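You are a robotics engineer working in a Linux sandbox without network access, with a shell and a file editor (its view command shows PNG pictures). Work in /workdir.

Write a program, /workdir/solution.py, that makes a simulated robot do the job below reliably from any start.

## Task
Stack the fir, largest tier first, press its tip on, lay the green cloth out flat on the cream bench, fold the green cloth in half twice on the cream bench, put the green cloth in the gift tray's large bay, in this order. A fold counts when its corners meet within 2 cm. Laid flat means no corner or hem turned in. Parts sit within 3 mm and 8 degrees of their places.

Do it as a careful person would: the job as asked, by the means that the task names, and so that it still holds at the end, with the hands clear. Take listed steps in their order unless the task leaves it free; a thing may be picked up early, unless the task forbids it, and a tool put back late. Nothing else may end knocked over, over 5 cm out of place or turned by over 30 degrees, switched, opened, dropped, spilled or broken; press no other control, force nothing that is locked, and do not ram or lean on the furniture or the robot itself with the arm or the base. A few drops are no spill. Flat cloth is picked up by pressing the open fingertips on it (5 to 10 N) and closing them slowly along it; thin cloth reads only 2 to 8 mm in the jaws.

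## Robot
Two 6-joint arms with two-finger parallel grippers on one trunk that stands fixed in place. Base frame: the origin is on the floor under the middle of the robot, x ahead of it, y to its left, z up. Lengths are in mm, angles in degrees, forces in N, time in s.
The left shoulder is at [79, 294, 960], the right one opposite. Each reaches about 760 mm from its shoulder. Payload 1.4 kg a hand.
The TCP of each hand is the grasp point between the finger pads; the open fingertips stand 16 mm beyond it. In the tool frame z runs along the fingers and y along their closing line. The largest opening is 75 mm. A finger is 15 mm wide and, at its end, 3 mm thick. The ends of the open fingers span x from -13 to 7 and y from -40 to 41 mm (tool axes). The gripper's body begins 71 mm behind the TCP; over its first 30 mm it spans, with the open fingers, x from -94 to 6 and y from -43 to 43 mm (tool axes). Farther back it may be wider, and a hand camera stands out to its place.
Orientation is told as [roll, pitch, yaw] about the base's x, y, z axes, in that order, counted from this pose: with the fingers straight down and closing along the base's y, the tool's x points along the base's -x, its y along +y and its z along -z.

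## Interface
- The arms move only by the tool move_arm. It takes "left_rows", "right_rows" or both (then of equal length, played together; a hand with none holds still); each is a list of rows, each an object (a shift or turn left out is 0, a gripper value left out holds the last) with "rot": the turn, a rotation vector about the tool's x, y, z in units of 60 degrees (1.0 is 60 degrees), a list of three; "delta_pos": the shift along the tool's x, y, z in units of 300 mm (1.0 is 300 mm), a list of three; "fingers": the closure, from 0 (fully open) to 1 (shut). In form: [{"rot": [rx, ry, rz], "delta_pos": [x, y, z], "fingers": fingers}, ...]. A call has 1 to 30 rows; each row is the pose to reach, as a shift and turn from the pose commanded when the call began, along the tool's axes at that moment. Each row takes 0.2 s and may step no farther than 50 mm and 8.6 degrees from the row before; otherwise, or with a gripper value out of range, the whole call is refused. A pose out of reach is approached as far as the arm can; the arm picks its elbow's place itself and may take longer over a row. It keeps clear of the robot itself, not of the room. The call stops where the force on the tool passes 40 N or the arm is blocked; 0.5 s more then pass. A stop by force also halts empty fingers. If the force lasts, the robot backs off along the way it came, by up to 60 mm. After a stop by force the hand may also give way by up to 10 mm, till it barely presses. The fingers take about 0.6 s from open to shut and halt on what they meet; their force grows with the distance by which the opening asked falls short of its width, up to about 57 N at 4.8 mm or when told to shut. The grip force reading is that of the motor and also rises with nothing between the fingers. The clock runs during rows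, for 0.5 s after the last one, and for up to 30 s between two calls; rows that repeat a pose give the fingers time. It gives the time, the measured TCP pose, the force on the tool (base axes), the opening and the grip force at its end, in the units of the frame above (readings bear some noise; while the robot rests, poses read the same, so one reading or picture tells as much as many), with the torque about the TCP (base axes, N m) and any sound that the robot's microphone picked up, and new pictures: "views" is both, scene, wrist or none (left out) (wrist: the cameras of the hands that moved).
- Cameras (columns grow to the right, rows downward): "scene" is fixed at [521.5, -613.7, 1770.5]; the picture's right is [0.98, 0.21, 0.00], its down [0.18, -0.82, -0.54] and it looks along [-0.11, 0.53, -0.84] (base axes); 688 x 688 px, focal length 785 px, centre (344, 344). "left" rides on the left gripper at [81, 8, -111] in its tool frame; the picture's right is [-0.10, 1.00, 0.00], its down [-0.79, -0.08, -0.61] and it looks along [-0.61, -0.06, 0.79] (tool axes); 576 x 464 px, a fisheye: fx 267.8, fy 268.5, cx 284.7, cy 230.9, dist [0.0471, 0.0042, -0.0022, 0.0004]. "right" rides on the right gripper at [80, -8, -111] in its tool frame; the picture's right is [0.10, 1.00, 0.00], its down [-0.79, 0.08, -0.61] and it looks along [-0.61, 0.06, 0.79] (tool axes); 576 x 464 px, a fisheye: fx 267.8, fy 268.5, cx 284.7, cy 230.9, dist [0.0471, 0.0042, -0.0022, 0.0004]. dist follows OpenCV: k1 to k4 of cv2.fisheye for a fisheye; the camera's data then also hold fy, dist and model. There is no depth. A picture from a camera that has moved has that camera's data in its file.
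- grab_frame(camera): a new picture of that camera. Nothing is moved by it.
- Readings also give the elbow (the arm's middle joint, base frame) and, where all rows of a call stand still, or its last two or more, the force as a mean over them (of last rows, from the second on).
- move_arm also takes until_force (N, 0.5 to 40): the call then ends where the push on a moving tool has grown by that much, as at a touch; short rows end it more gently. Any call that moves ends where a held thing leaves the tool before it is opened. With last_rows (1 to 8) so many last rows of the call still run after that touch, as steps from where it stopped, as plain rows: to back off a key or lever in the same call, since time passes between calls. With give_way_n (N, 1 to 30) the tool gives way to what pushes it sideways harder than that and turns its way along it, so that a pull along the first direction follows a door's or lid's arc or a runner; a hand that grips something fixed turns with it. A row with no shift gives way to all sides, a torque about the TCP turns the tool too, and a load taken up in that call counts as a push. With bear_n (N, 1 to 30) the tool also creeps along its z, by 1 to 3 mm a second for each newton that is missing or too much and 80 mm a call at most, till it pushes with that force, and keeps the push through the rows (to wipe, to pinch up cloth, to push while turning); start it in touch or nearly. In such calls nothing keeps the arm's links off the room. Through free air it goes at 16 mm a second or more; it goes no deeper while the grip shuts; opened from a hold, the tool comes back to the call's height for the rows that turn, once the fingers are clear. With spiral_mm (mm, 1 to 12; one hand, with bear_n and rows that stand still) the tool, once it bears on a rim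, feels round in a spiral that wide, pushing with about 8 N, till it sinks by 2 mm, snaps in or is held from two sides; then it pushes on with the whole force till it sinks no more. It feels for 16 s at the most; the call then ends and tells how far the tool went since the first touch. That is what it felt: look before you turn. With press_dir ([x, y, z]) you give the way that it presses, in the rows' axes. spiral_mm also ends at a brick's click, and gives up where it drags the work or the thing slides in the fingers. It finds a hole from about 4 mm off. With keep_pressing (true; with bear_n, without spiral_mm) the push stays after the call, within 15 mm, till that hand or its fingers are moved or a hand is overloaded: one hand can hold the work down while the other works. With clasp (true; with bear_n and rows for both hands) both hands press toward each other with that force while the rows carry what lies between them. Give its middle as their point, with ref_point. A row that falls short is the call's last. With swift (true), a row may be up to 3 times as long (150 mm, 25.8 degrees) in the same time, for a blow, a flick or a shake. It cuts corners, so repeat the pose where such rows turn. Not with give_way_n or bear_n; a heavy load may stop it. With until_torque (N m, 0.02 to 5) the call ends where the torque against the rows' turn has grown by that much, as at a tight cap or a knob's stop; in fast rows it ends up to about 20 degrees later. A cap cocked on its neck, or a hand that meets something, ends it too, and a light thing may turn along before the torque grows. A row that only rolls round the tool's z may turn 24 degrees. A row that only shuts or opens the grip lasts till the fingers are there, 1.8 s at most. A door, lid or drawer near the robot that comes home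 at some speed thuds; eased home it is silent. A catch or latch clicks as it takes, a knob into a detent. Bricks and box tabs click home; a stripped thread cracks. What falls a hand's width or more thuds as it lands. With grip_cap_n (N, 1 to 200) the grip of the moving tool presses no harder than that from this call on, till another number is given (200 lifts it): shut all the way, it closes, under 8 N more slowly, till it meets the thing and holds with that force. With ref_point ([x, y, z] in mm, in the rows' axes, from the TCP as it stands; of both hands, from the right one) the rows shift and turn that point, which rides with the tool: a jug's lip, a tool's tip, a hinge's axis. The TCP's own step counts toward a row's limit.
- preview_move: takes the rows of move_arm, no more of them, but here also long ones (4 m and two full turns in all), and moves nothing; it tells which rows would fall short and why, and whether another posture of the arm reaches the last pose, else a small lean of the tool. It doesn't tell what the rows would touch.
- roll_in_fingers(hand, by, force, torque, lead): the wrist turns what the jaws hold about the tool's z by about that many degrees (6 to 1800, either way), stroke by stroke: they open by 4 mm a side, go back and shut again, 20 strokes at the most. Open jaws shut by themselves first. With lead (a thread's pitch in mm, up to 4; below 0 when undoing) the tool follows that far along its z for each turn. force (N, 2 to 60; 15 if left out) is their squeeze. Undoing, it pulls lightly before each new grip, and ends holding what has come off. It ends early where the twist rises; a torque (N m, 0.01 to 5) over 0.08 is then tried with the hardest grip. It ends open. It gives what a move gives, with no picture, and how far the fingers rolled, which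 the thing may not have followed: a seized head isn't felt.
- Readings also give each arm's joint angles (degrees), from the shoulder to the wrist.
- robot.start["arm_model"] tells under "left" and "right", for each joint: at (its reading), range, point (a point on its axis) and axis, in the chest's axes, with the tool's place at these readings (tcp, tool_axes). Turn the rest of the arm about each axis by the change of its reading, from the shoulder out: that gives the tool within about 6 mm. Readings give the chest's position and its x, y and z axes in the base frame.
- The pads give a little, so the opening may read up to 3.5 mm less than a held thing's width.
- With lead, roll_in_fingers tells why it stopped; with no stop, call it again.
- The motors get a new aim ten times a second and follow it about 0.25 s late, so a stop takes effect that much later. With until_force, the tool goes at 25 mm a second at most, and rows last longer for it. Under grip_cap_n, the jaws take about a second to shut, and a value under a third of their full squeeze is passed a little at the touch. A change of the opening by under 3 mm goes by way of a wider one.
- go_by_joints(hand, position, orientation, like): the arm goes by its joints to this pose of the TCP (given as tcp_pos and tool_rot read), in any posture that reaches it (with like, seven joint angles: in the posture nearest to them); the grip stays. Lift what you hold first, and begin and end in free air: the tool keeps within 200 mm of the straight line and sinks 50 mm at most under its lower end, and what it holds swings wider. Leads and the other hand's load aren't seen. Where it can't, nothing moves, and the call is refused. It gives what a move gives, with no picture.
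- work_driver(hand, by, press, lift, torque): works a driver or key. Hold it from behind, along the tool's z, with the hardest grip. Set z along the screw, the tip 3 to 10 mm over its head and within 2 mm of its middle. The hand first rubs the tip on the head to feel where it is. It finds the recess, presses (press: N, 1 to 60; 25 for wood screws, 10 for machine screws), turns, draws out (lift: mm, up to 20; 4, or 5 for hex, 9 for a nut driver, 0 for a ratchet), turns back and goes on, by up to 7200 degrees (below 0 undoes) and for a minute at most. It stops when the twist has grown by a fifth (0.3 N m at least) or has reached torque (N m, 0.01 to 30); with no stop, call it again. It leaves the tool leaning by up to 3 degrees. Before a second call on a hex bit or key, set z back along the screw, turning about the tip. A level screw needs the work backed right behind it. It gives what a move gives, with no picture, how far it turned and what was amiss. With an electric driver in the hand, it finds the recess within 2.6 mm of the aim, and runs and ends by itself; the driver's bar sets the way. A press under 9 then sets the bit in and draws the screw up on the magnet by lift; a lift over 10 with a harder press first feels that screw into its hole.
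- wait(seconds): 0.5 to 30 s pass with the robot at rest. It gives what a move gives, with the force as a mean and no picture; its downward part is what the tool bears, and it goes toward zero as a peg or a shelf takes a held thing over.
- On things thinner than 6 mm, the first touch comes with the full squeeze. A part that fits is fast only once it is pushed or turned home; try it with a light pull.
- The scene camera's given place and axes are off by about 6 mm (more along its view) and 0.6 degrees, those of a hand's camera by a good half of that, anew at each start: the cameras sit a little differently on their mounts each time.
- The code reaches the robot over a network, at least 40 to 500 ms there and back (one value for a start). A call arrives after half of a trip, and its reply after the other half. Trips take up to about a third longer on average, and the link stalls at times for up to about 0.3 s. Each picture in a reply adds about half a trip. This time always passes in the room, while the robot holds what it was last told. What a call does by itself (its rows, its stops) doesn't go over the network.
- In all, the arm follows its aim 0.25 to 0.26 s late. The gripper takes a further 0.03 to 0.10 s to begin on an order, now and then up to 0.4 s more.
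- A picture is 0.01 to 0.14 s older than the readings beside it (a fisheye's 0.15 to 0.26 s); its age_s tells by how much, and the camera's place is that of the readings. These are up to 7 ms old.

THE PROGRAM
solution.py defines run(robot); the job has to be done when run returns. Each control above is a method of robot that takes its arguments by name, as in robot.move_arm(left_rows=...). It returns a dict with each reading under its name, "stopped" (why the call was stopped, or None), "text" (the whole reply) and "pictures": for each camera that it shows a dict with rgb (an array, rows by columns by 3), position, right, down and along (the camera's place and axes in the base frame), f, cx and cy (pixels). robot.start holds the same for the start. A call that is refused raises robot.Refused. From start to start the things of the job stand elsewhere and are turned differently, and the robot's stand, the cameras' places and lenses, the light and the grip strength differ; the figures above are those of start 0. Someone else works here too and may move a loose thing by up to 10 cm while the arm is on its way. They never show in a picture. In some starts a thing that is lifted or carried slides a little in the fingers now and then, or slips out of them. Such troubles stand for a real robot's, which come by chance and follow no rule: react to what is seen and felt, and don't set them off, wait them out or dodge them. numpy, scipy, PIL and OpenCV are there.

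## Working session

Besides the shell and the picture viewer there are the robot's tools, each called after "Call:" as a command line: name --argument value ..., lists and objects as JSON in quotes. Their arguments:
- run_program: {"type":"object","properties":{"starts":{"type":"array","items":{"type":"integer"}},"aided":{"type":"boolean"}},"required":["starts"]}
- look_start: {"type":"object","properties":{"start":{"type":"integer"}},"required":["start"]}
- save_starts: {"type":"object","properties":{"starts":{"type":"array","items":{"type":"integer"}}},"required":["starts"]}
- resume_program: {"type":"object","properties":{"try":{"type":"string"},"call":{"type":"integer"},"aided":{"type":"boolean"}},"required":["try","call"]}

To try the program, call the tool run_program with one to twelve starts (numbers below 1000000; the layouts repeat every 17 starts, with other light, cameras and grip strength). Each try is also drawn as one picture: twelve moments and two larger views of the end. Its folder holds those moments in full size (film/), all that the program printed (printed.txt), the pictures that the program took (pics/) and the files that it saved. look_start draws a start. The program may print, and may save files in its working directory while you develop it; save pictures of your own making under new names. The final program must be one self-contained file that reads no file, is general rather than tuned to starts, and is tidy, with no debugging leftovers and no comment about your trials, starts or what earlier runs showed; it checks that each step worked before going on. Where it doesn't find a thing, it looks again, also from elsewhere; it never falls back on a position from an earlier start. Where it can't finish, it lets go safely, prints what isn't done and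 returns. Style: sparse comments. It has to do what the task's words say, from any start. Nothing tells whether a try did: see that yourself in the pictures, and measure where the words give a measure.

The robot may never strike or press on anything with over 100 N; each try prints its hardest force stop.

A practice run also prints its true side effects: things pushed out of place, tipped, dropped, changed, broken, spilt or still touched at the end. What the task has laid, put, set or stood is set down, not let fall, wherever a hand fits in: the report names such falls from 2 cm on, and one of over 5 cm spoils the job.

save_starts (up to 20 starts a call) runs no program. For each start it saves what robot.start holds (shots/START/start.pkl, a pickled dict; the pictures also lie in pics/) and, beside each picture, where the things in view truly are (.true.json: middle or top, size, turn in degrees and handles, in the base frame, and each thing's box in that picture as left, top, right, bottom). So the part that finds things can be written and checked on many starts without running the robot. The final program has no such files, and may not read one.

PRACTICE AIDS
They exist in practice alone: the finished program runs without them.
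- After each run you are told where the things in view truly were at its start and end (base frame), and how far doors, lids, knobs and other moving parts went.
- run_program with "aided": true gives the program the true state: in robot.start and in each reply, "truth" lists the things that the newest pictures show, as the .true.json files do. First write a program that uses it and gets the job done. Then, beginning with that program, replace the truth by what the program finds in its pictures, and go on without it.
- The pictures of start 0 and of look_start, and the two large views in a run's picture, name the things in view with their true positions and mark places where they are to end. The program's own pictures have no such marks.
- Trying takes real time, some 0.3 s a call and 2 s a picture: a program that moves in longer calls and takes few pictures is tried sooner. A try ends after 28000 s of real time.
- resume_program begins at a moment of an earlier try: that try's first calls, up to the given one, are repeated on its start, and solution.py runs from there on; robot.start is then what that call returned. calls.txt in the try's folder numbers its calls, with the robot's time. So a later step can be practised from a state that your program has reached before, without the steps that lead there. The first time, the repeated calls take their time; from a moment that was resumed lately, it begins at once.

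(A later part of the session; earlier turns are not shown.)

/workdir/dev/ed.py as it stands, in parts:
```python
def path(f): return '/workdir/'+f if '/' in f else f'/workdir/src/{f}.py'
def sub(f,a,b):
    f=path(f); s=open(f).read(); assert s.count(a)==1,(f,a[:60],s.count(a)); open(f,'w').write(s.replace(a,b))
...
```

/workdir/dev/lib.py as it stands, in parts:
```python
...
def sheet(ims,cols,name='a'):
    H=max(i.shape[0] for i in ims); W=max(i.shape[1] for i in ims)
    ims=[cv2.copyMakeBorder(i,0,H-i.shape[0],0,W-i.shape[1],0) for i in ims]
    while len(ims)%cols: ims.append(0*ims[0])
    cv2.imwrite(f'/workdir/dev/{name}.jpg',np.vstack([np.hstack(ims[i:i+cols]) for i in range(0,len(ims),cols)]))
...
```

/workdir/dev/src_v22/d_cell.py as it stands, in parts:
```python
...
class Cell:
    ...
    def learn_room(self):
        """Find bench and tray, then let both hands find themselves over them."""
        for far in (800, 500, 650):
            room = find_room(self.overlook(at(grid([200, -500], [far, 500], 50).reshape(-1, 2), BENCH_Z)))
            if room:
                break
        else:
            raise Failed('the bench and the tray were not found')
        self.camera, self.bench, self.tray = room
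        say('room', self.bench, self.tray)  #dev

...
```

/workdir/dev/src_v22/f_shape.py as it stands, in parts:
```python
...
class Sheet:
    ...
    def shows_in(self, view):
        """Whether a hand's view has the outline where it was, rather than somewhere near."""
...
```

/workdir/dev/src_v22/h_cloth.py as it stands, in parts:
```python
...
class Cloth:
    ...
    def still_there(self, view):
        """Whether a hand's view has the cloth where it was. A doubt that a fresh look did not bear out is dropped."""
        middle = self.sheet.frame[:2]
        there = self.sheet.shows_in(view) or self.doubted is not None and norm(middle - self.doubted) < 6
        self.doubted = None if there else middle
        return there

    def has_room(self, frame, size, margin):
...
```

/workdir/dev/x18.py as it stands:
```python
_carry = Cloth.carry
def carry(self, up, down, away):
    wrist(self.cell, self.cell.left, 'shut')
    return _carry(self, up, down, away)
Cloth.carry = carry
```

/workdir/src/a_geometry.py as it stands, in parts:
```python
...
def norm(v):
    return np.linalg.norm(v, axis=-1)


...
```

```bash
cd /workdir; cat src/f_shape.py src/g_strokes.py
```

```text
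# ------------------------------------------------------- the cloth's shape

CLOTH_SIZE = np.array([374.0, 298.0])
HELD_WIDTH = 0.6


def find_outline(views, bench, z):
    """The largest green patch on the bench as counter-clockwise points 2 mm apart, or None.

    Each place is judged by the first view that shows it.
    """
    low = -BENCH_SIZE / 2 - 10
    cells = at(place(bench, grid(low, -low, 1.0)), z)
    green = np.zeros(cells.shape[:2], np.float32)
    for view in views[::-1]:
        green = np.where(view.sample(view.blind, cells), green, view.sample(view.green, cells))
    green = cv2.GaussianBlur(green, (0, 0), 1.0)
    if (green > 0.07).sum() < 8000:
        return None
    mask = np.uint8(green > 0.4 * np.median(green[green > 0.07]))
    mask = cv2.morphologyEx(cv2.morphologyEx(mask, cv2.MORPH_OPEN, np.ones((3, 3))), cv2.MORPH_CLOSE, np.ones((9, 9)))
    contour = max(cv2.findContours(mask, cv2.RETR_EXTERNAL, cv2.CHAIN_APPROX_NONE)[0], key=cv2.contourArea)
    points = gaussian_filter1d(contour[:, 0, ::-1] + low, 1.5, axis=0, mode='wrap')
    length = np.cumsum(norm(points - np.roll(points, 1, 0)))
    points = np.column_stack([np.interp(np.arange(length[0], length[-1], 2), length, c) for c in points.T])
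    return place(bench, points) if area(points) > 8000 else None


def area(polygon):
    return cv2.contourArea(np.float32(polygon))


def centroid(polygon):
    moments = cv2.moments(np.float32(polygon))
    return np.array([moments['m10'], moments['m01']]) / moments['m00']


def depth_in(polygon, point):
    return cv2.pointPolygonTest(np.float32(polygon), tuple(map(float, point)), True)


def outward_normals(outline):
    return -perp(unit(np.roll(outline, -4, 0) - np.roll(outline, 4, 0)))


def fit_sheet(outline, shown, size, expected=None):
    """Corners of the sheet of this size whose hems run along most of the outline; the first side is size[0] long."""
    normals, middle = outward_normals(outline) * shown[:, None], centroid(outline)
    angles, offsets = np.arange(0, 360, 2), np.arange(-120, 121, 2.0)
    facing = heading(angles) @ normals.T > np.cos(np.radians(17))
    reach = heading(angles) @ (outline - middle).T
    shift = heading(angles[:90]) @ (np.zeros(2) if expected is None else expected[:2] - middle)
    bands = []
    for width in size:
        votes = np.array([np.exp(-((r[f, None] - width / 2 - offsets) / 9) ** 2).sum(0) for r, f in zip(reach, facing)])
        votes = np.sqrt(votes[:90] + 10) + np.sqrt(votes[90:, ::-1] + 10)
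        votes -= np.minimum(np.abs(offsets - shift[:, None]) * (0.01 if expected is None else 0.08), 3.5)
        bands.append((votes.max(1), offsets[votes.argmax(1)]))
    skew = wrap(angles[:90, None] - angles[:90] - 90, 180)
    merit = bands[0][0][:, None] + bands[1][0] - (skew / 5) ** 2
    if expected is not None:
        merit -= 3 * (np.abs(wrap(angles[:90, None] - expected[2], 180)) > 45)
    i, j = np.unravel_index(merit.argmax(), merit.shape)
    sign = np.sign(perp(heading(angles[i])) @ heading(angles[j]))
    axes = np.array([heading(angles[i]), sign * heading(angles[j])])
    corners = middle + np.linalg.solve(axes, (box(size) + [bands[0][1][i], sign * bands[1][1][j]]).T).T
    return np.array([hem_crossing(outline, normals, *np.roll(corners, 1 - k, 0)[:3]) for k in range(4)])


def hem_crossing(outline, normals, before, corner, after):
    """Where the two hems would meet, judged from their stretches nearest to the corner."""
    rows, values = [], []
    for end, side in ((before, 1), (after, -1)):
        u = unit(end - corner)
        n = side * perp(u)
        s, d = (outline - corner) @ u, (outline - corner) @ n
        usable = (normals @ n > 0.94) & (np.abs(d) < 20) & (s > 0) & (s < norm(end - corner))
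        A, line = np.column_stack([np.ones(len(s)), s / 100]), np.zeros(2)
        for spread in (15, 8, 5, 4):
            weights = usable * np.exp(-s / 60) / (1 + ((d - A @ line) / spread) ** 4)
            line = np.linalg.solve(A.T @ (A * weights[:, None]) + np.diag([0.01, 0.3]), A.T @ (weights * d))
        rows.append(n - u * line[1] / 100)
        values.append(line[0])
    return corner + np.linalg.solve(rows, values)


class Sheet:
    """The cloth as it lies: its outline, and the corners that it would have if it lay flat."""

    def __init__(self, outline, shown, size, expected=None):
        self.outline, self.shown, self.size = outline, shown, size
        self.corners = fit_sheet(outline, shown, size, expected)
        c = self.corners
        self.frame = np.array([*c.mean(0), bearing(c[1] + c[2] - c[0] - c[3])])
        self.hems = norm(c - np.roll(c, -1, 0))
        self.measured = self.hems.reshape(2, 2).mean(0)

    def flap(self):
        """Depth and outward normal of the largest corner that the outline lacks, taken to be turned in."""
        inner = np.array([p for p in self.outline if depth_in(self.corners, p) > -12] + [self.frame[:2]])
        normals = heading(self.frame[2] + np.arange(0, 360, 3))
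        depths = (self.corners @ normals.T).max(0) - (inner @ normals.T).max(0)
        return depths.max(), normals[depths.argmax()]

    def facing(self, yaw):
        """The frame and the size, turned by quarter turns to point nearest to a yaw, and the corners in that order."""
        turns = int(round(wrap(yaw - self.frame[2]) / 90))
        frame = np.array([*self.frame[:2], yaw + wrap(self.frame[2] - yaw, 90)])
        return frame, np.roll(self.size, turns), np.roll(self.corners, -turns, 0)

    def spots(self, margin, step):
        """Points on the cloth, at least so far from its outline."""
        points = grid(self.outline.min(0), self.outline.max(0), step).reshape(-1, 2)
        return points[[depth_in(self.outline[::3], point) > margin for point in points]]

    def shows_in(self, view):
        """Whether a hand's view has the outline where it was, rather than somewhere near."""
        points, normals = self.outline[self.shown][::6], outward_normals(self.outline)[self.shown][::6]
        shifts = grid([-120, -120], [121, 121], 8).reshape(-1, 2)
        green = cv2.morphologyEx(np.uint8(view.green > 0.05), cv2.MORPH_CLOSE, np.ones((15, 15)))
        kind = np.float32(np.where(view.blind | view.gripper, 0, np.where(green, 1, -1)))
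        inside, outside = (view.sample(kind, at(points + k * normals + shifts[:, None], BENCH_Z + 2)) for k in (-10, 10))
        fits = (inside - outside > 1.5).sum(1)
        say('   shows', fits.max(), round(fits[norm(shifts) < 20].max() / max(fits.max(), 1), 2))  #dev
        return fits[norm(shifts) < 20].max() >= 0.9 * fits.max() - 3


# ------------------------------------------------------ hands on the cloth

HOVER = 40.0
PINCH_GAP = 50.0
FINGER_WEB = np.array([-90.0, 0.0, -60.0])
TILTS = at(grid([-84, -84], [85, 85], 4).reshape(-1, 2), 0.0)


def touch_pose(xy, R, rise=0.0):
    """The pose whose fingertips are on the cloth at a point of the bench, or so far above it."""
    corner = lowest_corner(R) * (abs(R[2, 0]) > 0.05)
    return at(xy, BENCH_Z + 1 + rise) - corner * [0.6, 0.6, 1], R


def tilted_way(hand, poses):
    """The poses, each tilted as far as the arm needs to reach it."""
    turns = Rotation.from_rotvec(TILTS, degrees=True).as_matrix()
    spare = np.array([slack(hand.side, p, turns @ R) for p, R in (hand.as_read(*pose) for pose in poses)])
    wanted = np.minimum(np.arange(len(poses)) + 1, 4.5)
    tilts = np.zeros((len(poses), 3))
    for _ in range(3):
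        tilts[1:-1] = gaussian_filter1d(tilts, 0.8, axis=0, mode='nearest')[1:-1]
        tilts = TILTS[(np.minimum(spare, wanted[:, None]) - 0.05 * cdist(tilts, TILTS)).argmax(1)]
    return [(p, turn(tilt) @ R) for (p, R), tilt in zip(poses, tilts)]


def stages(*frames):
    """Planar frames some 30 mm apart, through the given ones."""
    legs = [np.linspace(a, b, int(norm((b - a) * [1, 1, 3]) / 30) + 2)[1:] for a, b in zip(frames, frames[1:])]
    return np.vstack([frames[0], *legs])


def arc(start, end):
    """Planar frames that turn evenly about the one pole which takes the start to the end."""
    t, swing = np.linspace(0, 1, len(stages(start, end))), end[2] - start[2]
    chords = norm(end[:2] - start[:2]) * t * np.sinc(t * swing / 360) / np.sinc(swing / 360)
    return at(start[:2] + chords[:, None] * heading(bearing(end - start) + (t - 1) * swing / 2), start[2] + t * swing)


def carried(spots, frames):
    """The tracks of some spots that ride with the frames."""
    return np.stack([place(frame, local(frames[0], spots)) for frame in frames], -2)


def strain(mass, tracks):
    """How far cloth that moves on some tracks would be ahead of the fingers or beside them, and so apt to bunch."""
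    line = np.linspace(tracks[0], tracks[-1], 7)[:, None, :-1]
    steps = np.diff(mass, axis=1)
    front, aside = dot(mass[:, :-1] - line, unit(steps)), dot(mass[:, :-1] - line, perp(unit(steps)))
    return np.sqrt(np.average((np.maximum(front, -0.1 * front) + 0.6 * np.abs(aside)).min(0) ** 2, weights=norm(steps) + 1e-9))


def bite(yaw, slope, slant, spin=-90):
    """Jaws above and below a hem. They point along the yaw, downward by a slope and along the hem by a slant."""
    return attitude(yaw, 90 - slope) @ turn([0, 0, spin]) @ turn([0, -slant, 0])


def jaw_pose(tip, R, gap):
    """The pose and gap at which the lower fingertip is at a point."""
    return tip + gap / 2 * np.sign(R[2, 1]) * R[:, 1], R, gap


def finger_choices(cell, hand, track, swings, apart):
    """Ways for a shut hand's tip along a track, leaning to the side that apart names, as (merit, poses)."""
    tilts = TILTS[(norm(TILTS) < 56) & (TILTS % 8 == 0).all(1)]
    turns, found = Rotation.from_rotvec(tilts, degrees=True).as_matrix(), []
    for yaw in range(-150, 181, 30):
        upright = [attitude(yaw + swing, 0) for swing in np.broadcast_to(swings, len(track))]
        spare = np.array([np.minimum(*(slack(hand.side, *hand.roughly(at(xy, BENCH_Z + z), turns @ R)) for z in (0, 40)))
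                          for xy, R in zip(track, upright)])
        spare[np.array([(turns @ R @ FINGER_WEB)[:, 2] < 16 for R in upright])] = -90
        for splay in (0, 16, 32) if apart.any() else (0,):
            lean = wish = splay * np.cross(UP, at(apart, 0.0))
            for _ in range(2):
                best = (np.minimum(spare, 9) - 0.1 * cdist(lean, tilts)).argmax(1)
                lean = gaussian_filter1d(tilts[best], 0.8, axis=0, mode='nearest')
            if spare[np.arange(len(track)), best].min() < 5:
                continue
            poses = [touch_pose(xy, turn(tilt) @ R) for xy, tilt, R in zip(track, lean, upright)]
            room = min(cell.clearance(hand, *pose, 0, alone=True) for pose in poses)
            if room > 10:
                # A finger that does not yield upward as it slides digs in.
                give = min(hand.compliance(*hand.roughly(p, R))[2] @ (UP + 0.6 * unit(q - p)) for (q, _), (p, R) in zip(poses, poses[1:]))
                found.append((0.3 * min(room, 25) + 12 * min(give, 0.35) - 0.1 * (norm(lean).max() + norm(lean - wish).max()) - 0.005 * abs(yaw), poses))
    return found


def swept(hand, way):
    """The arm's spheres along a way and over its ends, where they are and where the robot's guard takes them to be."""
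    poses = way[::2] + way[-1:] + [(p + HOVER * UP, R) for p, R in (way[0], way[-1])]
    return [arm_balls(hand.side, *version, 0) for pose in poses for version in (pose, hand.roughly(*pose))]


def finger_ways(cell, tracks, swings=0.0):
    """Give one or two tracks on the bench to the shut hands. Returns their poses, or None."""
    options = []
    for hands in (cell.hands, cell.hands[::-1]):
        if (any(norm(track - SHOULDER[hand.side][:2]).max() > 650 for hand, track in zip(hands, tracks))
                or ((tracks[0] - tracks[-1])[:, 1] * np.sign(SHOULDER[hands[0].side][1])).min() < -10):
            continue
        choices = [[(merit, way, swept(hand, way)) for merit, way in finger_choices(cell, hand, track, swings, unit(track - other))]
                   for hand, track, other in zip(hands, tracks, tracks[::-1])]
        for option in itertools.product(*choices):
            merits, ways, balls = zip(*option)
            room = min(map(ball_gap, *balls)) if len(ways) > 1 else 50
            if room > 25:
                options.append((sum(merits) + 0.2 * min(room, 50), dict(zip(hands, ways))))
    for _, ways in sorted(options, key=lambda option: -option[0]):
        if all(slack(hand.side, *hand.as_read(*pose)) > 2 for hand, way in ways.items() for pose in way):
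            return ways
    return None


def pinch_choices(cell, hand, frames):
    """Rotations with which a hand can pinch along each of some frames, as (merit, first pose, the arm's spheres)."""
    found = []
    for yaw, lean in itertools.product((94, 274), range(-25, 41, 5)):
        poses = [touch_pose(frame, attitude(frame[2] + yaw, lean), rise) for rise in (0, HOVER) for frame in frames]
        spare = min(slack(hand.side, *pose) for pose in poses)
        if spare >= 4 and all(hand.reaches(*pose) for pose in poses):
            room = min(cell.clearance(hand, *pose, PINCH_GAP, alone=True) for pose in poses)
            if room > 10:
                found.append((0.5 * min(spare, 15) + 0.2 * min(room, 25) - 0.1 * abs(lean), poses[0],
                              [arm_balls(hand.side, *pose, PINCH_GAP) for pose in poses]))
    return found


def hoisting_ways(pinches, start, goal, hang):
    """Ways that hoist the cloth till it hangs free, lay it down trailing behind the hands, and draw them out.

    The frames lie midway between the pinches and point along the trailing cloth.
    """
    first, last, back = at(start, 0.0), at(goal, 0.0), at(heading(goal[2]), 0.0)
    top = last + (hang + 75) * back + (hang + 35) * UP
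    # The hems are brushed backward at a shallow angle before they bear any weight, or they would tuck under.
    knots = [first, at(first + 0.3 * (top - first), top[2]), top]
    knots += [last + s * back + z * UP for s, z in ((hang + 55, hang), (hang - 15, hang - 28), (0, 8), (-30, 24), (-30, 50))]
    legs = [[first]] + [np.linspace(a, b, int(norm(b - a) / 30) + 2)[1:] for a, b in zip(knots, knots[1:])]
    ends = np.cumsum([len(leg) for leg in legs])[[0, 2, 5, 7]]
    ways = {}
    for hand, (p, R) in pinches.items():
        poses = []
        for k, middle in enumerate(np.vstack(legs), 1):
            about = turn(np.interp(k, [3, ends[1]], [0, wrap(goal[2] - start[2])]) * UP)
            tilt = turn(np.interp(k, [ends[1] - 5, *ends[1:3]], [0, 20, 30]) * np.cross(back, UP))
            poses.append((middle + about @ (p - first), tilt @ about @ R))
        ways[hand] = tilted_way(hand, poses)
    return [{hand: way[a:b] for hand, way in ways.items()} for a, b in zip(ends, ends[1:])]


def passable(cell, ways):
    """Whether both hands have room and reach on ways that they go together."""
    return (all(hand.reaches(*pose) and cell.clearance(hand, *pose, 20, alone=True) > 8
                for hand, way in ways.items() for pose in way)
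            and all(ball_gap(*(arm_balls(hand.side, *pose, 20) for hand, pose in zip(ways, poses))) > 12
                    for poses in zip(*ways.values())))


def plan_hoist(cell, spots, start, goals, hang):
    """The hands' poses for pinching the left and the right spot, and their ways to one of some goals, or None."""
    for goal in goals:
        choices = [pinch_choices(cell, hand, at(carried(spot, [start, goal]), [start[2], goal[2]]))
                   for hand, spot in zip(cell.hands, spots)]
        options = []
        for option in itertools.product(*choices):
            merits, poses, balls = zip(*option)
            room = min(map(ball_gap, *balls))
            if room > 14:
                options.append((sum(merits) + 0.3 * min(room, 30), dict(zip(cell.hands, poses))))
        for _, pinches in sorted(options, key=lambda option: -option[0])[:8]:
            legs = hoisting_ways(pinches, start, goal, hang)
            if all(passable(cell, ways) for ways in legs):
                say('plan', start, goal, [Rotation.from_matrix(R @ DOWN).as_euler('xyz', degrees=True) for _, R in pinches.values()])  #dev
                return pinches, legs
    return None
```

```bash
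cd /workdir; python3 - <<'EOF'
import sys; sys.path.insert(0,'dev')
from ed import *
sub('h_cloth','''        there = self.sheet.shows_in(view) or self.doubted is not None and norm(middle - self.doubted) < 6
        self.doubted = None if there else middle
        return there
''','''        if self.sheet.shows_in(view) or self.doubted is not None and norm(middle - self.doubted) < 6:
            return True
        self.doubted = middle
        return False
''')
sub('d_cell','''"""Find bench and tray, then let both hands find themselves over them."""''','''"""Find bench and tray, and the scene camera's true pose over them."""''')
EOF
cat src/c_arm.py | sed -n 130,242p; cat dev/room_base.txt
```

```text
        self.fixes, self.fix_weights, self.bias = [], None, np.zeros(6)
        self.tip_pixels = [], []
        self.adrift = True
        self.load = 0.0

    def read(self, reply):
        R = Rotation.from_euler('xyz', reply[self.side + '_tool_rot'], degrees=True).as_matrix() @ DOWN
        self.reading = np.array(reply[self.side + '_tcp_pos']) - R @ TCP, R
        self.width = reply[self.side + '_grip_width']
        self.torque = np.array(reply[self.side + '_ft_torque'])
        self.force = np.array(reply.get(self.side + '_mean force', reply[self.side + '_wrist_force']))

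    def posture(self, p, R):
        """The joint angles, and how each source of error moves the hand."""
        q = solve_arm(self.side, p, R)
        points, axes, _ = pose_arm(self.side, q)
        points, axes = np.vstack([points, points[0], points[0]]), np.vstack([axes, np.eye(3)[:2]])
        return q, np.vstack([np.hstack([np.radians(np.cross(axes, p - points)), axes]), np.eye(6)[:3]]).T

    def kernel(self, a, b):
        near = np.exp(-0.5 * norm((a[0] - b[0]) / self.POSTURE_SCALE) ** 2)
        return (a[1] * (self.FIXED + near * self.POSTURAL)) @ b[1].T

    def error(self, p, R):
        """Mean and covariance of the twist from a read pose to the true one (a Gaussian process)."""
        here = self.posture(p, R)
        cov = self.kernel(here, here) + (here[1] * self.PLAY) @ here[1].T
        if not self.fixes:
            return np.zeros(6), cov
        cross = np.hstack([self.kernel(here, fix) for fix in self.fixes])
        gain = cross @ self.fix_weights
        return gain @ np.concatenate([fix[2] for fix in self.fixes]), cov - gain @ cross.T

    def learn(self, twist, cov, afresh):
        q, J = self.posture(*self.reading)
        if afresh:
            self.fixes = [fix for fix in self.fixes if norm((fix[0] - q) / self.POSTURE_SCALE) > 1.5]
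        self.fixes = self.fixes[-59:] + [(q, J, twist, cov + (J * self.PLAY) @ J.T)]
        K = np.block([[self.kernel(a, b) + (a[3] if a is b else 0) for b in self.fixes] for a in self.fixes])
        self.fix_weights = np.linalg.inv(K)
        self.bias = self.error(*self.reading)[0]

    def truly(self, p, R):
        twist = self.error(p, R)[0]
        return p + twist[:3], turn(twist[3:]) @ R

    def as_read(self, p, R):
        read = p, R
        for _ in range(3):
            twist = self.error(*read)[0]
            read = p - twist[:3], turn(-twist[3:]) @ R
        return read

    def roughly(self, p, R):
        """As read, by the latest error alone."""
        return p - self.bias[:3], turn(-self.bias[3:]) @ R

    def compliance(self, p, R):
        """The twist by which the soft joints yield to a newton along each axis, at a pose as read."""
        J = self.posture(p, R)[1][:, :6]
        return np.degrees(J) / STIFFNESS @ np.degrees(J[:3]).T

    def pushing(self, p, R, force, sliding=0.0):
        """The pose to aim at so that the soft joints press down with a force at this one, sliding in a direction."""
        twist = self.compliance(*self.as_read(p, R)) @ (FRICTION * sliding - UP) * force
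        return p + twist[:3], turn(twist[3:]) @ R

    def reaches(self, p, R):
        return slack(self.side, *self.as_read(p, R)) > 0

    @property
    def pose(self):
        return self.truly(*self.reading)

    @property
    def balls(self):
        return arm_balls(self.side, *self.pose, self.width)

    def eye(self, picture):
        """The hand's picture, its camera placed as the fingertips in it show."""
        view, (p, R) = View(picture), self.reading
        weight, pull = 1e-3 * np.eye(3), np.zeros(3)
        for tip, pixels in zip(np.array([[5.2, -39.8, 0], [5.2, 39.8, 0]]) @ R.T + p, self.tip_pixels):
            pixel = find_fingertip(view, view.project(tip)) if self.width > 74 else None
            if pixel is not None:
                pixels.append(pixel)
            if pixels:
                ray = view.rays(np.median(pixels, 0))
                across = np.eye(3) - np.outer(ray, ray)
                weight, pull = weight + across, pull + across @ (tip - view.t)
        view.t = view.t + np.linalg.solve(weight, pull)
        half = self.width / 2
        shape = np.array([[10, half + 7, 3], [14, half + 24, -62], [14, 52, -90], [5, 45, -130], [0, 35, -190]])
        mask = np.zeros(view.blind.shape, np.uint8)
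        cv2.fillPoly(mask, [np.int32(view.project(np.vstack([shape, shape[::-1] * [1, -1, 1]]) @ R.T + p))], 1)
        view.gripper = mask > 0
        return view


def find_fingertip(view, pixel):
    """The apex of the dark finger near a pixel, if it stands against a plain bright ground."""
    u, v = np.int32(pixel) - 16
    patch = cv2.resize(view.rgb[v:v + 32, u:u + 32].max(2), None, fx=4, fy=4)
    ground = np.percentile(patch[:16], 5)
    _, labels = cv2.connectedComponents(np.uint8(patch < (ground + patch.min()) / 2))
    if ground < 70 or not labels[-1].any():
        return None
    rows, columns = np.nonzero(labels == np.bincount(labels[-1][labels[-1] > 0]).argmax())
    if np.ptp(columns[rows <= rows.min() + 16]) > 44:
        return None
    return np.array([columns[rows <= rows.min() + 4].mean(), rows.min()]) / 4 - 0.375 + [u, v]
```

```bash
cd /workdir; dev/build.sh dev/xlib.py dev/x18.py; cp -r src dev/src_v23; (nohup bash -c 'while pgrep -f "t43.py bas[e]" >/dev/null; do sleep 3; done; SRC=/workdir/dev/src_v23 OMP_NUM_THREADS=1 OPENBLAS_NUM_THREADS=1 python3 dev/t43.py slab' > dev/room_slab.txt 2>&1 &)
```

```text
2427 solution.py
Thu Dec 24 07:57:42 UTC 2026
```

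Call:
run_program --starts '[205,210,211,212,213,214,215,216,217,218,219,220]' --aided true

```text
start 205: the program ran to its end; ended at 563 s after 261 calls; force stops 0; side effects: none; picture: runs/066_start205/film.png
truly, at the start (base frame, mm): largest fir tier middle [375.0, -70.0, 748.0], turned -91.0 degrees; large fir tier middle [572.0, -104.0, 748.0], turned 12.0 degrees; middle fir tier middle [238.0, -157.0, 748.0], turned -81.0 degrees; small fir tier middle [218.0, -70.0, 748.0], turned -119.0 degrees; smallest fir tier middle [432.0, -144.0, 748.0], turned -145.0 degrees; fir tip middle [357.0, -156.0, 755.0], turned 7.0 degrees; green cloth middle [472.0, 143.0, 742.0], its own corners [[288.0, 251.0, 741.0], [550.0, 129.0, 742.0], [672.0, 55.0, 741.0], [516.0, 178.0, 741.0]], 65% lying open; cream bench top [457.0, -45.0, 740.0], turned -90.0 degrees; gift tray's large bay top [432.0, -340.0, 745.0], turned -90.0 degrees; fir tree foot middle [267.0, -290.0, 809.0], turned -90.0 degrees; gift tray middle [382.0, -340.0, 755.0], turned -90.0 degrees
truly, at the end (base frame, mm): largest fir tier middle [266.0, -287.0, 787.0], turned -136.0 degrees; large fir tier middle [266.0, -287.0, 804.0], turned -67.0 degrees; middle fir tier middle [266.0, -287.0, 821.0], turned -79.0 degrees; small fir tier middle [266.0, -287.0, 838.0], turned -104.0 degrees; smallest fir tier middle [266.0, -287.0, 855.0], turned 175.0 degrees; fir tip middle [265.0, -287.0, 880.0], turned -15.0 degrees; green cloth middle [430.0, -321.0, 748.0], its own corners [[365.0, -230.0, 759.0], [364.0, -231.0, 760.0], [363.0, -233.0, 759.0], [358.0, -238.0, 757.0]], 28% lying open; cream bench top [457.0, -45.0, 740.0], turned -90.0 degrees; gift tray's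 large bay top [431.0, -342.0, 745.0], turned -90.0 degrees; fir tree foot middle [265.0, -287.0, 809.0], turned -90.0 degrees; gift tray middle [381.0, -342.0, 755.0], turned -90.0 degrees

start 210: the program ran to its end; ended at 601 s after 273 calls; force stops 0; side effects: none; picture: runs/066_start210/film.png
truly, at the start (base frame, mm): largest fir tier middle [322.0, -98.0, 748.0], turned 154.0 degrees; large fir tier middle [421.0, -122.0, 748.0], turned -50.0 degrees; middle fir tier middle [262.0, -177.0, 748.0], turned -172.0 degrees; small fir tier middle [394.0, -227.0, 748.0], turned 60.0 degrees; smallest fir tier middle [479.0, -220.0, 748.0], turned 55.0 degrees; fir tip middle [537.0, -111.0, 755.0], turned -38.0 degrees; green cloth middle [386.0, 126.0, 742.0], its own corners [[197.0, 222.0, 741.0], [466.0, 116.0, 742.0], [591.0, 53.0, 741.0], [427.0, 164.0, 741.0]], 65% lying open; cream bench top [457.0, -95.0, 740.0], turned -90.0 degrees; gift tray's large bay top [432.0, -390.0, 745.0], turned -90.0 degrees; fir tree foot middle [267.0, -340.0, 809.0], turned -90.0 degrees; gift tray middle [382.0, -390.0, 755.0], turned -90.0 degrees
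truly, at the end (base frame, mm): largest fir tier middle [265.0, -340.0, 787.0], turned 109.0 degrees; large fir tier middle [266.0, -340.0, 804.0], turned -105.0 degrees; middle fir tier middle [266.0, -340.0, 821.0], turned 147.0 degrees; small fir tier middle [266.0, -340.0, 838.0], turned 38.0 degrees; smallest fir tier middle [266.0, -340.0, 855.0], turned -4.0 degrees; fir tip middle [266.0, -341.0, 879.0], turned -129.0 degrees; green cloth middle [444.0, -383.0, 748.0], its own corners [[380.0, -286.0, 746.0], [378.0, -289.0, 746.0], [381.0, -290.0, 748.0], [377.0, -295.0, 748.0]], 26% lying open; cream bench top [457.0, -95.0, 740.0], turned -90.0 degrees; gift tray's large bay top [432.0, -390.0, 745.0], turned -90.0 degrees; fir tree foot middle [266.0, -341.0, 809.0], turned -89.0 degrees; gift tray middle [382.0, -390.0, 755.0], turned -90.0 degrees

start 211: the program ran to its end; ended at 665 s after 314 calls; force stops 0; side effects: none; picture: runs/066_start211/film.png
truly, at the start (base frame, mm): largest fir tier middle [641.0, -30.0, 748.0], turned -56.0 degrees; large fir tier middle [544.0, 17.0, 748.0], turned 99.0 degrees; middle fir tier middle [354.0, -75.0, 748.0], turned 154.0 degrees; small fir tier middle [446.0, 55.0, 748.0], turned 50.0 degrees; smallest fir tier middle [513.0, -57.0, 748.0], turned 66.0 degrees; fir tip middle [325.0, 54.0, 755.0], turned -18.0 degrees; green cloth middle [519.0, 316.0, 742.0], its own corners [[353.0, 448.0, 741.0], [595.0, 290.0, 742.0], [705.0, 203.0, 741.0], [567.0, 345.0, 741.0]], 65% lying open; cream bench top [557.0, 55.0, 740.0], turned -90.0 degrees; gift tray's large bay top [532.0, -240.0, 745.0], turned -90.0 degrees; fir tree foot middle [367.0, -190.0, 809.0], turned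 -90.0 degrees; gift tray middle [482.0, -240.0, 755.0], turned -90.0 degrees
truly, at the end (base frame, mm): largest fir tier middle [369.0, -189.0, 787.0], turned -90.0 degrees; large fir tier middle [369.0, -189.0, 804.0], turned 45.0 degrees; middle fir tier middle [368.0, -189.0, 821.0], turned 146.0 degrees; small fir tier middle [369.0, -189.0, 838.0], turned -4.0 degrees; smallest fir tier middle [368.0, -189.0, 855.0], turned 16.0 degrees; fir tip middle [369.0, -189.0, 880.0], turned -65.0 degrees; green cloth middle [539.0, -229.0, 748.0], its own corners [[472.0, -135.0, 746.0], [471.0, -136.0, 746.0], [470.0, -139.0, 747.0], [465.0, -147.0, 748.0]], 26% lying open; cream bench top [557.0, 55.0, 740.0], turned -90.0 degrees; gift tray's large bay top [532.0, -240.0, 745.0], turned -90.0 degrees; fir tree foot middle [368.0, -190.0, 809.0], turned -90.0 degrees; gift tray middle [482.0, -240.0, 755.0], turned -90.0 degrees

start 212: the program ran to its end; ended at 559 s after 263 calls; force stops 0; side effects: none; picture: runs/066_start212/film.png
truly, at the start (base frame, mm): largest fir tier middle [301.0, -116.0, 748.0], turned -109.0 degrees; large fir tier middle [508.0, -49.0, 748.0], turned 95.0 degrees; middle fir tier middle [414.0, -72.0, 748.0], turned 128.0 degrees; small fir tier middle [339.0, 7.0, 748.0], turned 163.0 degrees; smallest fir tier middle [234.0, -13.0, 748.0], turned -100.0 degrees; fir tip middle [421.0, -3.0, 755.0], turned -134.0 degrees; green cloth middle [438.0, 216.0, 742.0], its own corners [[271.0, 347.0, 741.0], [514.0, 191.0, 742.0], [626.0, 105.0, 741.0], [486.0, 245.0, 741.0]], 65% lying open; cream bench top [457.0, 5.0, 740.0], turned -90.0 degrees; gift tray's large bay top [432.0, -290.0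, 745.0], turned -90.0 degrees; fir tree foot middle [267.0, -240.0, 809.0], turned -90.0 degrees; gift tray middle [382.0, -290.0, 755.0], turned -90.0 degrees
truly, at the end (base frame, mm): largest fir tier middle [270.0, -243.0, 787.0], turned -120.0 degrees; large fir tier middle [270.0, -243.0, 804.0], turned -118.0 degrees; middle fir tier middle [269.0, -243.0, 821.0], turned 112.0 degrees; small fir tier middle [269.0, -243.0, 838.0], turned 111.0 degrees; smallest fir tier middle [269.0, -243.0, 855.0], turned -53.0 degrees; fir tip middle [269.0, -243.0, 880.0], turned 162.0 degrees; green cloth middle [440.0, -284.0, 748.0], its own corners [[370.0, -191.0, 746.0], [368.0, -193.0, 746.0], [373.0, -194.0, 748.0], [369.0, -199.0, 749.0]], 27% lying open; cream bench top [457.0, 5.0, 740.0], turned -90.0 degrees; gift tray's large bay top [432.0, -290.0, 745.0], turned -90.0 degrees; fir tree foot middle [269.0, -243.0, 809.0], turned -90.0 degrees; gift tray middle [382.0, -290.0, 755.0], turned -90.0 degrees

start 213: the program ran to its end; ended at 677 s after 295 calls; force stops 0; side effects: none; picture: runs/066_start213/film.png
truly, at the start (base frame, mm): largest fir tier middle [274.0, -114.0, 748.0], turned -19.0 degrees; large fir tier middle [567.0, -85.0, 748.0], turned 95.0 degrees; middle fir tier middle [229.0, 69.0, 748.0], turned -93.0 degrees; small fir tier middle [452.0, -54.0, 748.0], turned 97.0 degrees; smallest fir tier middle [372.0, -100.0, 748.0], turned 77.0 degrees; fir tip middle [452.0, 3.0, 755.0], turned 105.0 degrees; green cloth middle [462.0, 218.0, 742.0], its own corners [[297.0, 351.0, 741.0], [538.0, 192.0, 742.0], [648.0, 104.0, 741.0], [511.0, 246.0, 741.0]], 65% lying open; cream bench top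 [507.0, 5.0, 740.0], turned -90.0 degrees; gift tray's large bay top [482.0, -290.0, 745.0], turned -90.0 degrees; fir tree foot middle [317.0, -240.0, 809.0], turned -90.0 degrees; gift tray middle [432.0, -290.0, 755.0], turned -90.0 degrees
truly, at the end (base frame, mm): largest fir tier middle [316.0, -240.0, 787.0], turned -47.0 degrees; large fir tier middle [317.0, -241.0, 804.0], turned 91.0 degrees; middle fir tier middle [317.0, -241.0, 821.0], turned -25.0 degrees; small fir tier middle [317.0, -241.0, 838.0], turned -153.0 degrees; smallest fir tier middle [317.0, -240.0, 855.0], turned 57.0 degrees; fir tip middle [316.0, -240.0, 879.0], turned 31.0 degrees; green cloth middle [486.0, -283.0, 748.0], its own corners [[418.0, -190.0, 746.0], [415.0, -194.0, 746.0], [416.0, -194.0, 747.0], [411.0, -201.0, 749.0]], 27% lying open; cream bench top [507.0, 5.0, 740.0], turned -90.0 degrees; gift tray's large bay top [482.0, -290.0, 745.0], turned -90.0 degrees; fir tree foot middle [316.0, -240.0, 809.0], turned -90.0 degrees; gift tray middle [432.0, -290.0, 755.0], turned -90.0 degrees

start 214: the program ran to its end; ended at 574 s after 281 calls; force stops 0; side effects: none; picture: runs/066_start214/film.png
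truly, at the start (base frame, mm): largest fir tier middle [305.0, -36.0, 748.0], turned -11.0 degrees; large fir tier middle [604.0, 63.0, 748.0], turned 107.0 degrees; middle fir tier middle [206.0, 28.0, 748.0], turned -92.0 degrees; small fir tier middle [394.0, 55.0, 748.0], turned -117.0 degrees; smallest fir tier middle [381.0, -61.0, 748.0], turned 118.0 degrees; fir tip middle [279.0, 42.0, 755.0], turned 130.0 degrees; green cloth middle [427.0, 270.0, 742.0], its own corners [[229.0, 348.0, 741.0], [507.0, 268.0, 742.0], [638.0, 217.0, 741.0], [465.0, 310.0, 741.0]], 65% lying open; cream bench top [457.0, 55.0, 740.0], turned -90.0 degrees; gift tray's large bay top [432.0, -240.0, 745.0], turned -90.0 degrees; fir tree foot middle [267.0, -190.0, 809.0], turned -90.0 degrees; gift tray middle [382.0, -240.0, 755.0], turned -90.0 degrees
truly, at the end (base frame, mm): largest fir tier middle [269.0, -192.0, 787.0], turned -51.0 degrees; large fir tier middle [269.0, -192.0, 804.0], turned 29.0 degrees; middle fir tier middle [269.0, -192.0, 821.0], turned -21.0 degrees; small fir tier middle [269.0, -192.0, 838.0], turned 173.0 degrees; smallest fir tier middle [269.0, -191.0, 855.0], turned 88.0 degrees; fir tip middle [269.0, -192.0, 880.0], turned 90.0 degrees; green cloth middle [439.0, -230.0, 748.0], its own corners [[371.0, -136.0, 746.0], [369.0, -138.0, 746.0], [373.0, -139.0, 749.0], [368.0, -144.0, 749.0]], 26% lying open; cream bench top [457.0, 55.0, 740.0], turned -90.0 degrees; gift tray's large bay top [432.0, -240.0, 745.0], turned -90.0 degrees; fir tree foot middle [269.0, -192.0, 809.0], turned -90.0 degrees; gift tray middle [382.0, -240.0, 755.0], turned -90.0 degrees

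start 215: the program ran to its end; ended at 587 s after 285 calls; force stops 0; side effects: none; picture: runs/066_start215/film.png
truly, at the start (base frame, mm): largest fir tier middle [266.0, -36.0, 748.0], turned 132.0 degrees; large fir tier middle [360.0, -103.0, 748.0], turned -87.0 degrees; middle fir tier middle [615.0, -72.0, 748.0], turned 130.0 degrees; small fir tier middle [507.0, -109.0, 748.0], turned -55.0 degrees; smallest fir tier middle [513.0, -31.0, 748.0], turned 56.0 degrees; fir tip middle [370.0, -17.0, 755.0], turned 168.0 degrees; green cloth middle [514.0, 241.0, 742.0], its own corners [[328.0, 344.0, 741.0], [593.0, 229.0, 742.0], [717.0, 161.0, 741.0], [556.0, 278.0, 741.0]], 65% lying open; cream bench top [507.0, 5.0, 740.0], turned -90.0 degrees; gift tray's large bay top [482.0, -290.0, 745.0], turned -90.0 degrees; fir tree foot middle [317.0, -240.0, 809.0], turned -90.0 degrees; gift tray middle [432.0, -290.0, 755.0], turned -90.0 degrees
truly, at the end (base frame, mm): largest fir tier middle [317.0, -243.0, 787.0], turned 93.0 degrees; large fir tier middle [317.0, -242.0, 804.0], turned -97.0 degrees; middle fir tier middle [317.0, -242.0, 821.0], turned 18.0 degrees; small fir tier middle [317.0, -242.0, 838.0], turned -130.0 degrees; smallest fir tier middle [317.0, -242.0, 855.0], turned -8.0 degrees; fir tip middle [317.0, -242.0, 879.0], turned 108.0 degrees; green cloth middle [498.0, -293.0, 748.0], its own corners [[437.0, -192.0, 746.0], [435.0, -195.0, 746.0], [439.0, -199.0, 748.0], [434.0, -203.0, 748.0]], 27% lying open; cream bench top [507.0, 5.0, 740.0], turned -90.0 degrees; gift tray's large bay top [482.0, -290.0, 745.0], turned -90.0 degrees; fir tree foot middle [317.0, -242.0, 809.0], turned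 -90.0 degrees; gift tray middle [432.0, -290.0, 755.0], turned -90.0 degrees

start 216: the program ran to its end; ended at 676 s after 277 calls; force stops 0; side effects: none; picture: runs/066_start216/film.png
truly, at the start (base frame, mm): largest fir tier middle [412.0, -43.0, 748.0], turned 80.0 degrees; large fir tier middle [508.0, -81.0, 748.0], turned 107.0 degrees; middle fir tier middle [310.0, -87.0, 748.0], turned -36.0 degrees; small fir tier middle [646.0, -115.0, 748.0], turned -69.0 degrees; smallest fir tier middle [495.0, 1.0, 748.0], turned 158.0 degrees; fir tip middle [341.0, -5.0, 755.0], turned 101.0 degrees; green cloth middle [459.0, 219.0, 742.0], its own corners [[281.0, 335.0, 741.0], [537.0, 201.0, 742.0], [656.0, 125.0, 741.0], [504.0, 253.0, 741.0]], 65% lying open; cream bench top [507.0, 5.0, 740.0], turned -90.0 degrees; gift tray's large bay top [482.0, -290.0, 745.0], turned -90.0 degrees; fir tree foot middle [317.0, -240.0, 809.0], turned -90.0 degrees; gift tray middle [432.0, -290.0, 755.0], turned -90.0 degrees
truly, at the end (base frame, mm): largest fir tier middle [317.0, -241.0, 787.0], turned -4.0 degrees; large fir tier middle [317.0, -241.0, 804.0], turned 46.0 degrees; middle fir tier middle [317.0, -241.0, 821.0], turned -104.0 degrees; small fir tier middle [317.0, -241.0, 838.0], turned -133.0 degrees; smallest fir tier middle [317.0, -241.0, 855.0], turned 79.0 degrees; fir tip middle [318.0, -241.0, 879.0], turned 39.0 degrees; green cloth middle [485.0, -287.0, 748.0], its own corners [[416.0, -197.0, 746.0], [412.0, -198.0, 746.0], [415.0, -199.0, 747.0], [410.0, -205.0, 749.0]], 26% lying open; cream bench top [507.0, 5.0, 740.0], turned -90.0 degrees; gift tray's large bay top [482.0, -290.0, 745.0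], turned -90.0 degrees; fir tree foot middle [318.0, -241.0, 809.0], turned -90.0 degrees; gift tray middle [432.0, -290.0, 755.0], turned -90.0 degrees

start 217: the program ran to its end; ended at 572 s after 274 calls; force stops 0; side effects: none; picture: runs/066_start217/film.png
truly, at the start (base frame, mm): largest fir tier middle [333.0, -121.0, 748.0], turned -88.0 degrees; large fir tier middle [541.0, -78.0, 748.0], turned 85.0 degrees; middle fir tier middle [263.0, -8.0, 748.0], turned -1.0 degrees; small fir tier middle [352.0, -41.0, 748.0], turned 48.0 degrees; smallest fir tier middle [480.0, 8.0, 748.0], turned 116.0 degrees; fir tip middle [393.0, -120.0, 755.0], turned 9.0 degrees; green cloth middle [378.0, 235.0, 742.0], its own corners [[210.0, 365.0, 741.0], [454.0, 210.0, 742.0], [566.0, 125.0, 741.0], [426.0, 264.0, 741.0]], 65% lying open; cream bench top [457.0, 5.0, 740.0], turned -90.0 degrees; gift tray's large bay top [432.0, -290.0, 745.0], turned -90.0 degrees; fir tree foot middle [267.0, -240.0, 809.0], turned -90.0 degrees; gift tray middle [382.0, -290.0, 755.0], turned -90.0 degrees
truly, at the end (base frame, mm): largest fir tier middle [267.0, -241.0, 787.0], turned -154.0 degrees; large fir tier middle [267.0, -241.0, 804.0], turned 19.0 degrees; middle fir tier middle [267.0, -241.0, 821.0], turned -34.0 degrees; small fir tier middle [267.0, -241.0, 838.0], turned 14.0 degrees; smallest fir tier middle [267.0, -241.0, 855.0], turned 37.0 degrees; fir tip middle [267.0, -241.0, 880.0], turned -12.0 degrees; green cloth middle [438.0, -283.0, 748.0], its own corners [[368.0, -190.0, 746.0], [366.0, -192.0, 746.0], [373.0, -191.0, 748.0], [369.0, -198.0, 749.0]], 27% lying open; cream bench top [457.0, 5.0,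 740.0], turned -90.0 degrees; gift tray's large bay top [432.0, -290.0, 745.0], turned -90.0 degrees; fir tree foot middle [267.0, -241.0, 809.0], turned -90.0 degrees; gift tray middle [382.0, -290.0, 755.0], turned -90.0 degrees

start 218: the program ran to its end; ended at 592 s after 294 calls; force stops 0; side effects: none; picture: runs/066_start218/film.png
truly, at the start (base frame, mm): largest fir tier middle [437.0, -62.0, 748.0], turned 166.0 degrees; large fir tier middle [665.0, -67.0, 748.0], turned 126.0 degrees; middle fir tier middle [244.0, -120.0, 748.0], turned 87.0 degrees; small fir tier middle [312.0, -40.0, 748.0], turned 161.0 degrees; smallest fir tier middle [513.0, -63.0, 748.0], turned 153.0 degrees; fir tip middle [573.0, -62.0, 755.0], turned -71.0 degrees; green cloth middle [457.0, 208.0, 742.0], its own corners [[320.0, 371.0, 741.0], [526.0, 168.0, 742.0], [617.0, 61.0, 741.0], [509.0, 228.0, 741.0]], 64% lying open; cream bench top [507.0, 5.0, 740.0], turned -90.0 degrees; gift tray's large bay top [482.0, -290.0, 745.0], turned -90.0 degrees; fir tree foot middle [317.0, -240.0, 809.0], turned -90.0 degrees; gift tray middle [432.0, -290.0, 755.0], turned -90.0 degrees
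truly, at the end (base frame, mm): largest fir tier middle [317.0, -242.0, 787.0], turned 108.0 degrees; large fir tier middle [316.0, -242.0, 804.0], turned 88.0 degrees; middle fir tier middle [317.0, -242.0, 821.0], turned 78.0 degrees; small fir tier middle [317.0, -242.0, 838.0], turned 126.0 degrees; smallest fir tier middle [317.0, -242.0, 855.0], turned 88.0 degrees; fir tip middle [317.0, -241.0, 879.0], turned -167.0 degrees; green cloth middle [491.0, -282.0, 748.0], its own corners [[425.0, -189.0, 746.0], [423.0, -190.0, 746.0], [427.0, -190.0, 748.0], [424.0, -195.0, 749.0]], 26% lying open; cream bench top [507.0, 5.0, 740.0], turned -90.0 degrees; gift tray's large bay top [482.0, -290.0, 745.0], turned -90.0 degrees; fir tree foot middle [317.0, -241.0, 809.0], turned -90.0 degrees; gift tray middle [432.0, -290.0, 755.0], turned -90.0 degrees

start 219: the program ran to its end; ended at 659 s after 311 calls; force stops 0; side effects: none; picture: runs/066_start219/film.png
truly, at the start (base frame, mm): largest fir tier middle [401.0, -59.0, 748.0], turned -110.0 degrees; large fir tier middle [649.0, 43.0, 748.0], turned -144.0 degrees; middle fir tier middle [311.0, -34.0, 748.0], turned 90.0 degrees; small fir tier middle [550.0, 18.0, 748.0], turned -8.0 degrees; smallest fir tier middle [448.0, 33.0, 748.0], turned 122.0 degrees; fir tip middle [616.0, -72.0, 755.0], turned -136.0 degrees; green cloth middle [543.0, 252.0, 742.0], its own corners [[352.0, 344.0, 741.0], [623.0, 245.0, 742.0], [750.0, 185.0, 741.0], [583.0, 292.0, 741.0]], 65% lying open; cream bench top [557.0, 55.0, 740.0], turned -90.0 degrees; gift tray's large bay top [532.0, -240.0, 745.0], turned -90.0 degrees; fir tree foot middle [367.0, -190.0, 809.0], turned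 -90.0 degrees; gift tray middle [482.0, -240.0, 755.0], turned -90.0 degrees
truly, at the end (base frame, mm): largest fir tier middle [367.0, -191.0, 787.0], turned -106.0 degrees; large fir tier middle [367.0, -192.0, 804.0], turned 151.0 degrees; middle fir tier middle [367.0, -192.0, 821.0], turned 82.0 degrees; small fir tier middle [367.0, -192.0, 838.0], turned 14.0 degrees; smallest fir tier middle [367.0, -191.0, 855.0], turned 71.0 degrees; fir tip middle [367.0, -192.0, 879.0], turned 171.0 degrees; green cloth middle [534.0, -235.0, 748.0], its own corners [[465.0, -143.0, 746.0], [464.0, -145.0, 746.0], [465.0, -145.0, 748.0], [460.0, -153.0, 749.0]], 27% lying open; cream bench top [557.0, 55.0, 740.0], turned -90.0 degrees; gift tray's large bay top [532.0, -240.0, 745.0], turned -90.0 degrees; fir tree foot middle [367.0, -192.0, 809.0], turned -90.0 degrees; gift tray middle [482.0, -240.0, 755.0], turned -90.0 degrees

start 220: the program ran to its end; ended at 587 s after 296 calls; force stops 0; side effects: none; picture: runs/066_start220/film.png
truly, at the start (base frame, mm): largest fir tier middle [330.0, -145.0, 748.0], turned 59.0 degrees; large fir tier middle [505.0, -100.0, 748.0], turned -123.0 degrees; middle fir tier middle [244.0, -79.0, 748.0], turned -62.0 degrees; small fir tier middle [335.0, -59.0, 748.0], turned 7.0 degrees; smallest fir tier middle [427.0, -69.0, 748.0], turned -146.0 degrees; fir tip middle [202.0, -183.0, 755.0], turned -64.0 degrees; green cloth middle [446.0, 168.0, 742.0], its own corners [[269.0, 287.0, 741.0], [523.0, 149.0, 742.0], [640.0, 70.0, 741.0], [491.0, 201.0, 741.0]], 64% lying open; cream bench top [457.0, -45.0, 740.0], turned -90.0 degrees; gift tray's large bay top [432.0, -340.0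, 745.0], turned -90.0 degrees; fir tree foot middle [267.0, -290.0, 809.0], turned -90.0 degrees; gift tray middle [382.0, -340.0, 755.0], turned -90.0 degrees
truly, at the end (base frame, mm): largest fir tier middle [267.0, -292.0, 787.0], turned 39.0 degrees; large fir tier middle [268.0, -292.0, 804.0], turned 166.0 degrees; middle fir tier middle [267.0, -292.0, 821.0], turned -88.0 degrees; small fir tier middle [267.0, -292.0, 838.0], turned -42.0 degrees; smallest fir tier middle [267.0, -292.0, 855.0], turned 156.0 degrees; fir tip middle [267.0, -292.0, 880.0], turned -14.0 degrees; green cloth middle [434.0, -330.0, 748.0], its own corners [[360.0, -244.0, 746.0], [359.0, -247.0, 746.0], [362.0, -242.0, 748.0], [352.0, -255.0, 748.0]], 27% lying open; cream bench top [457.0, -45.0, 740.0], turned -90.0 degrees; gift tray's large bay top [432.0, -340.0, 745.0], turned -90.0 degrees; fir tree foot middle [267.0, -292.0, 809.0], turned -89.0 degrees; gift tray middle [382.0, -340.0, 755.0], turned -90.0 degrees
```

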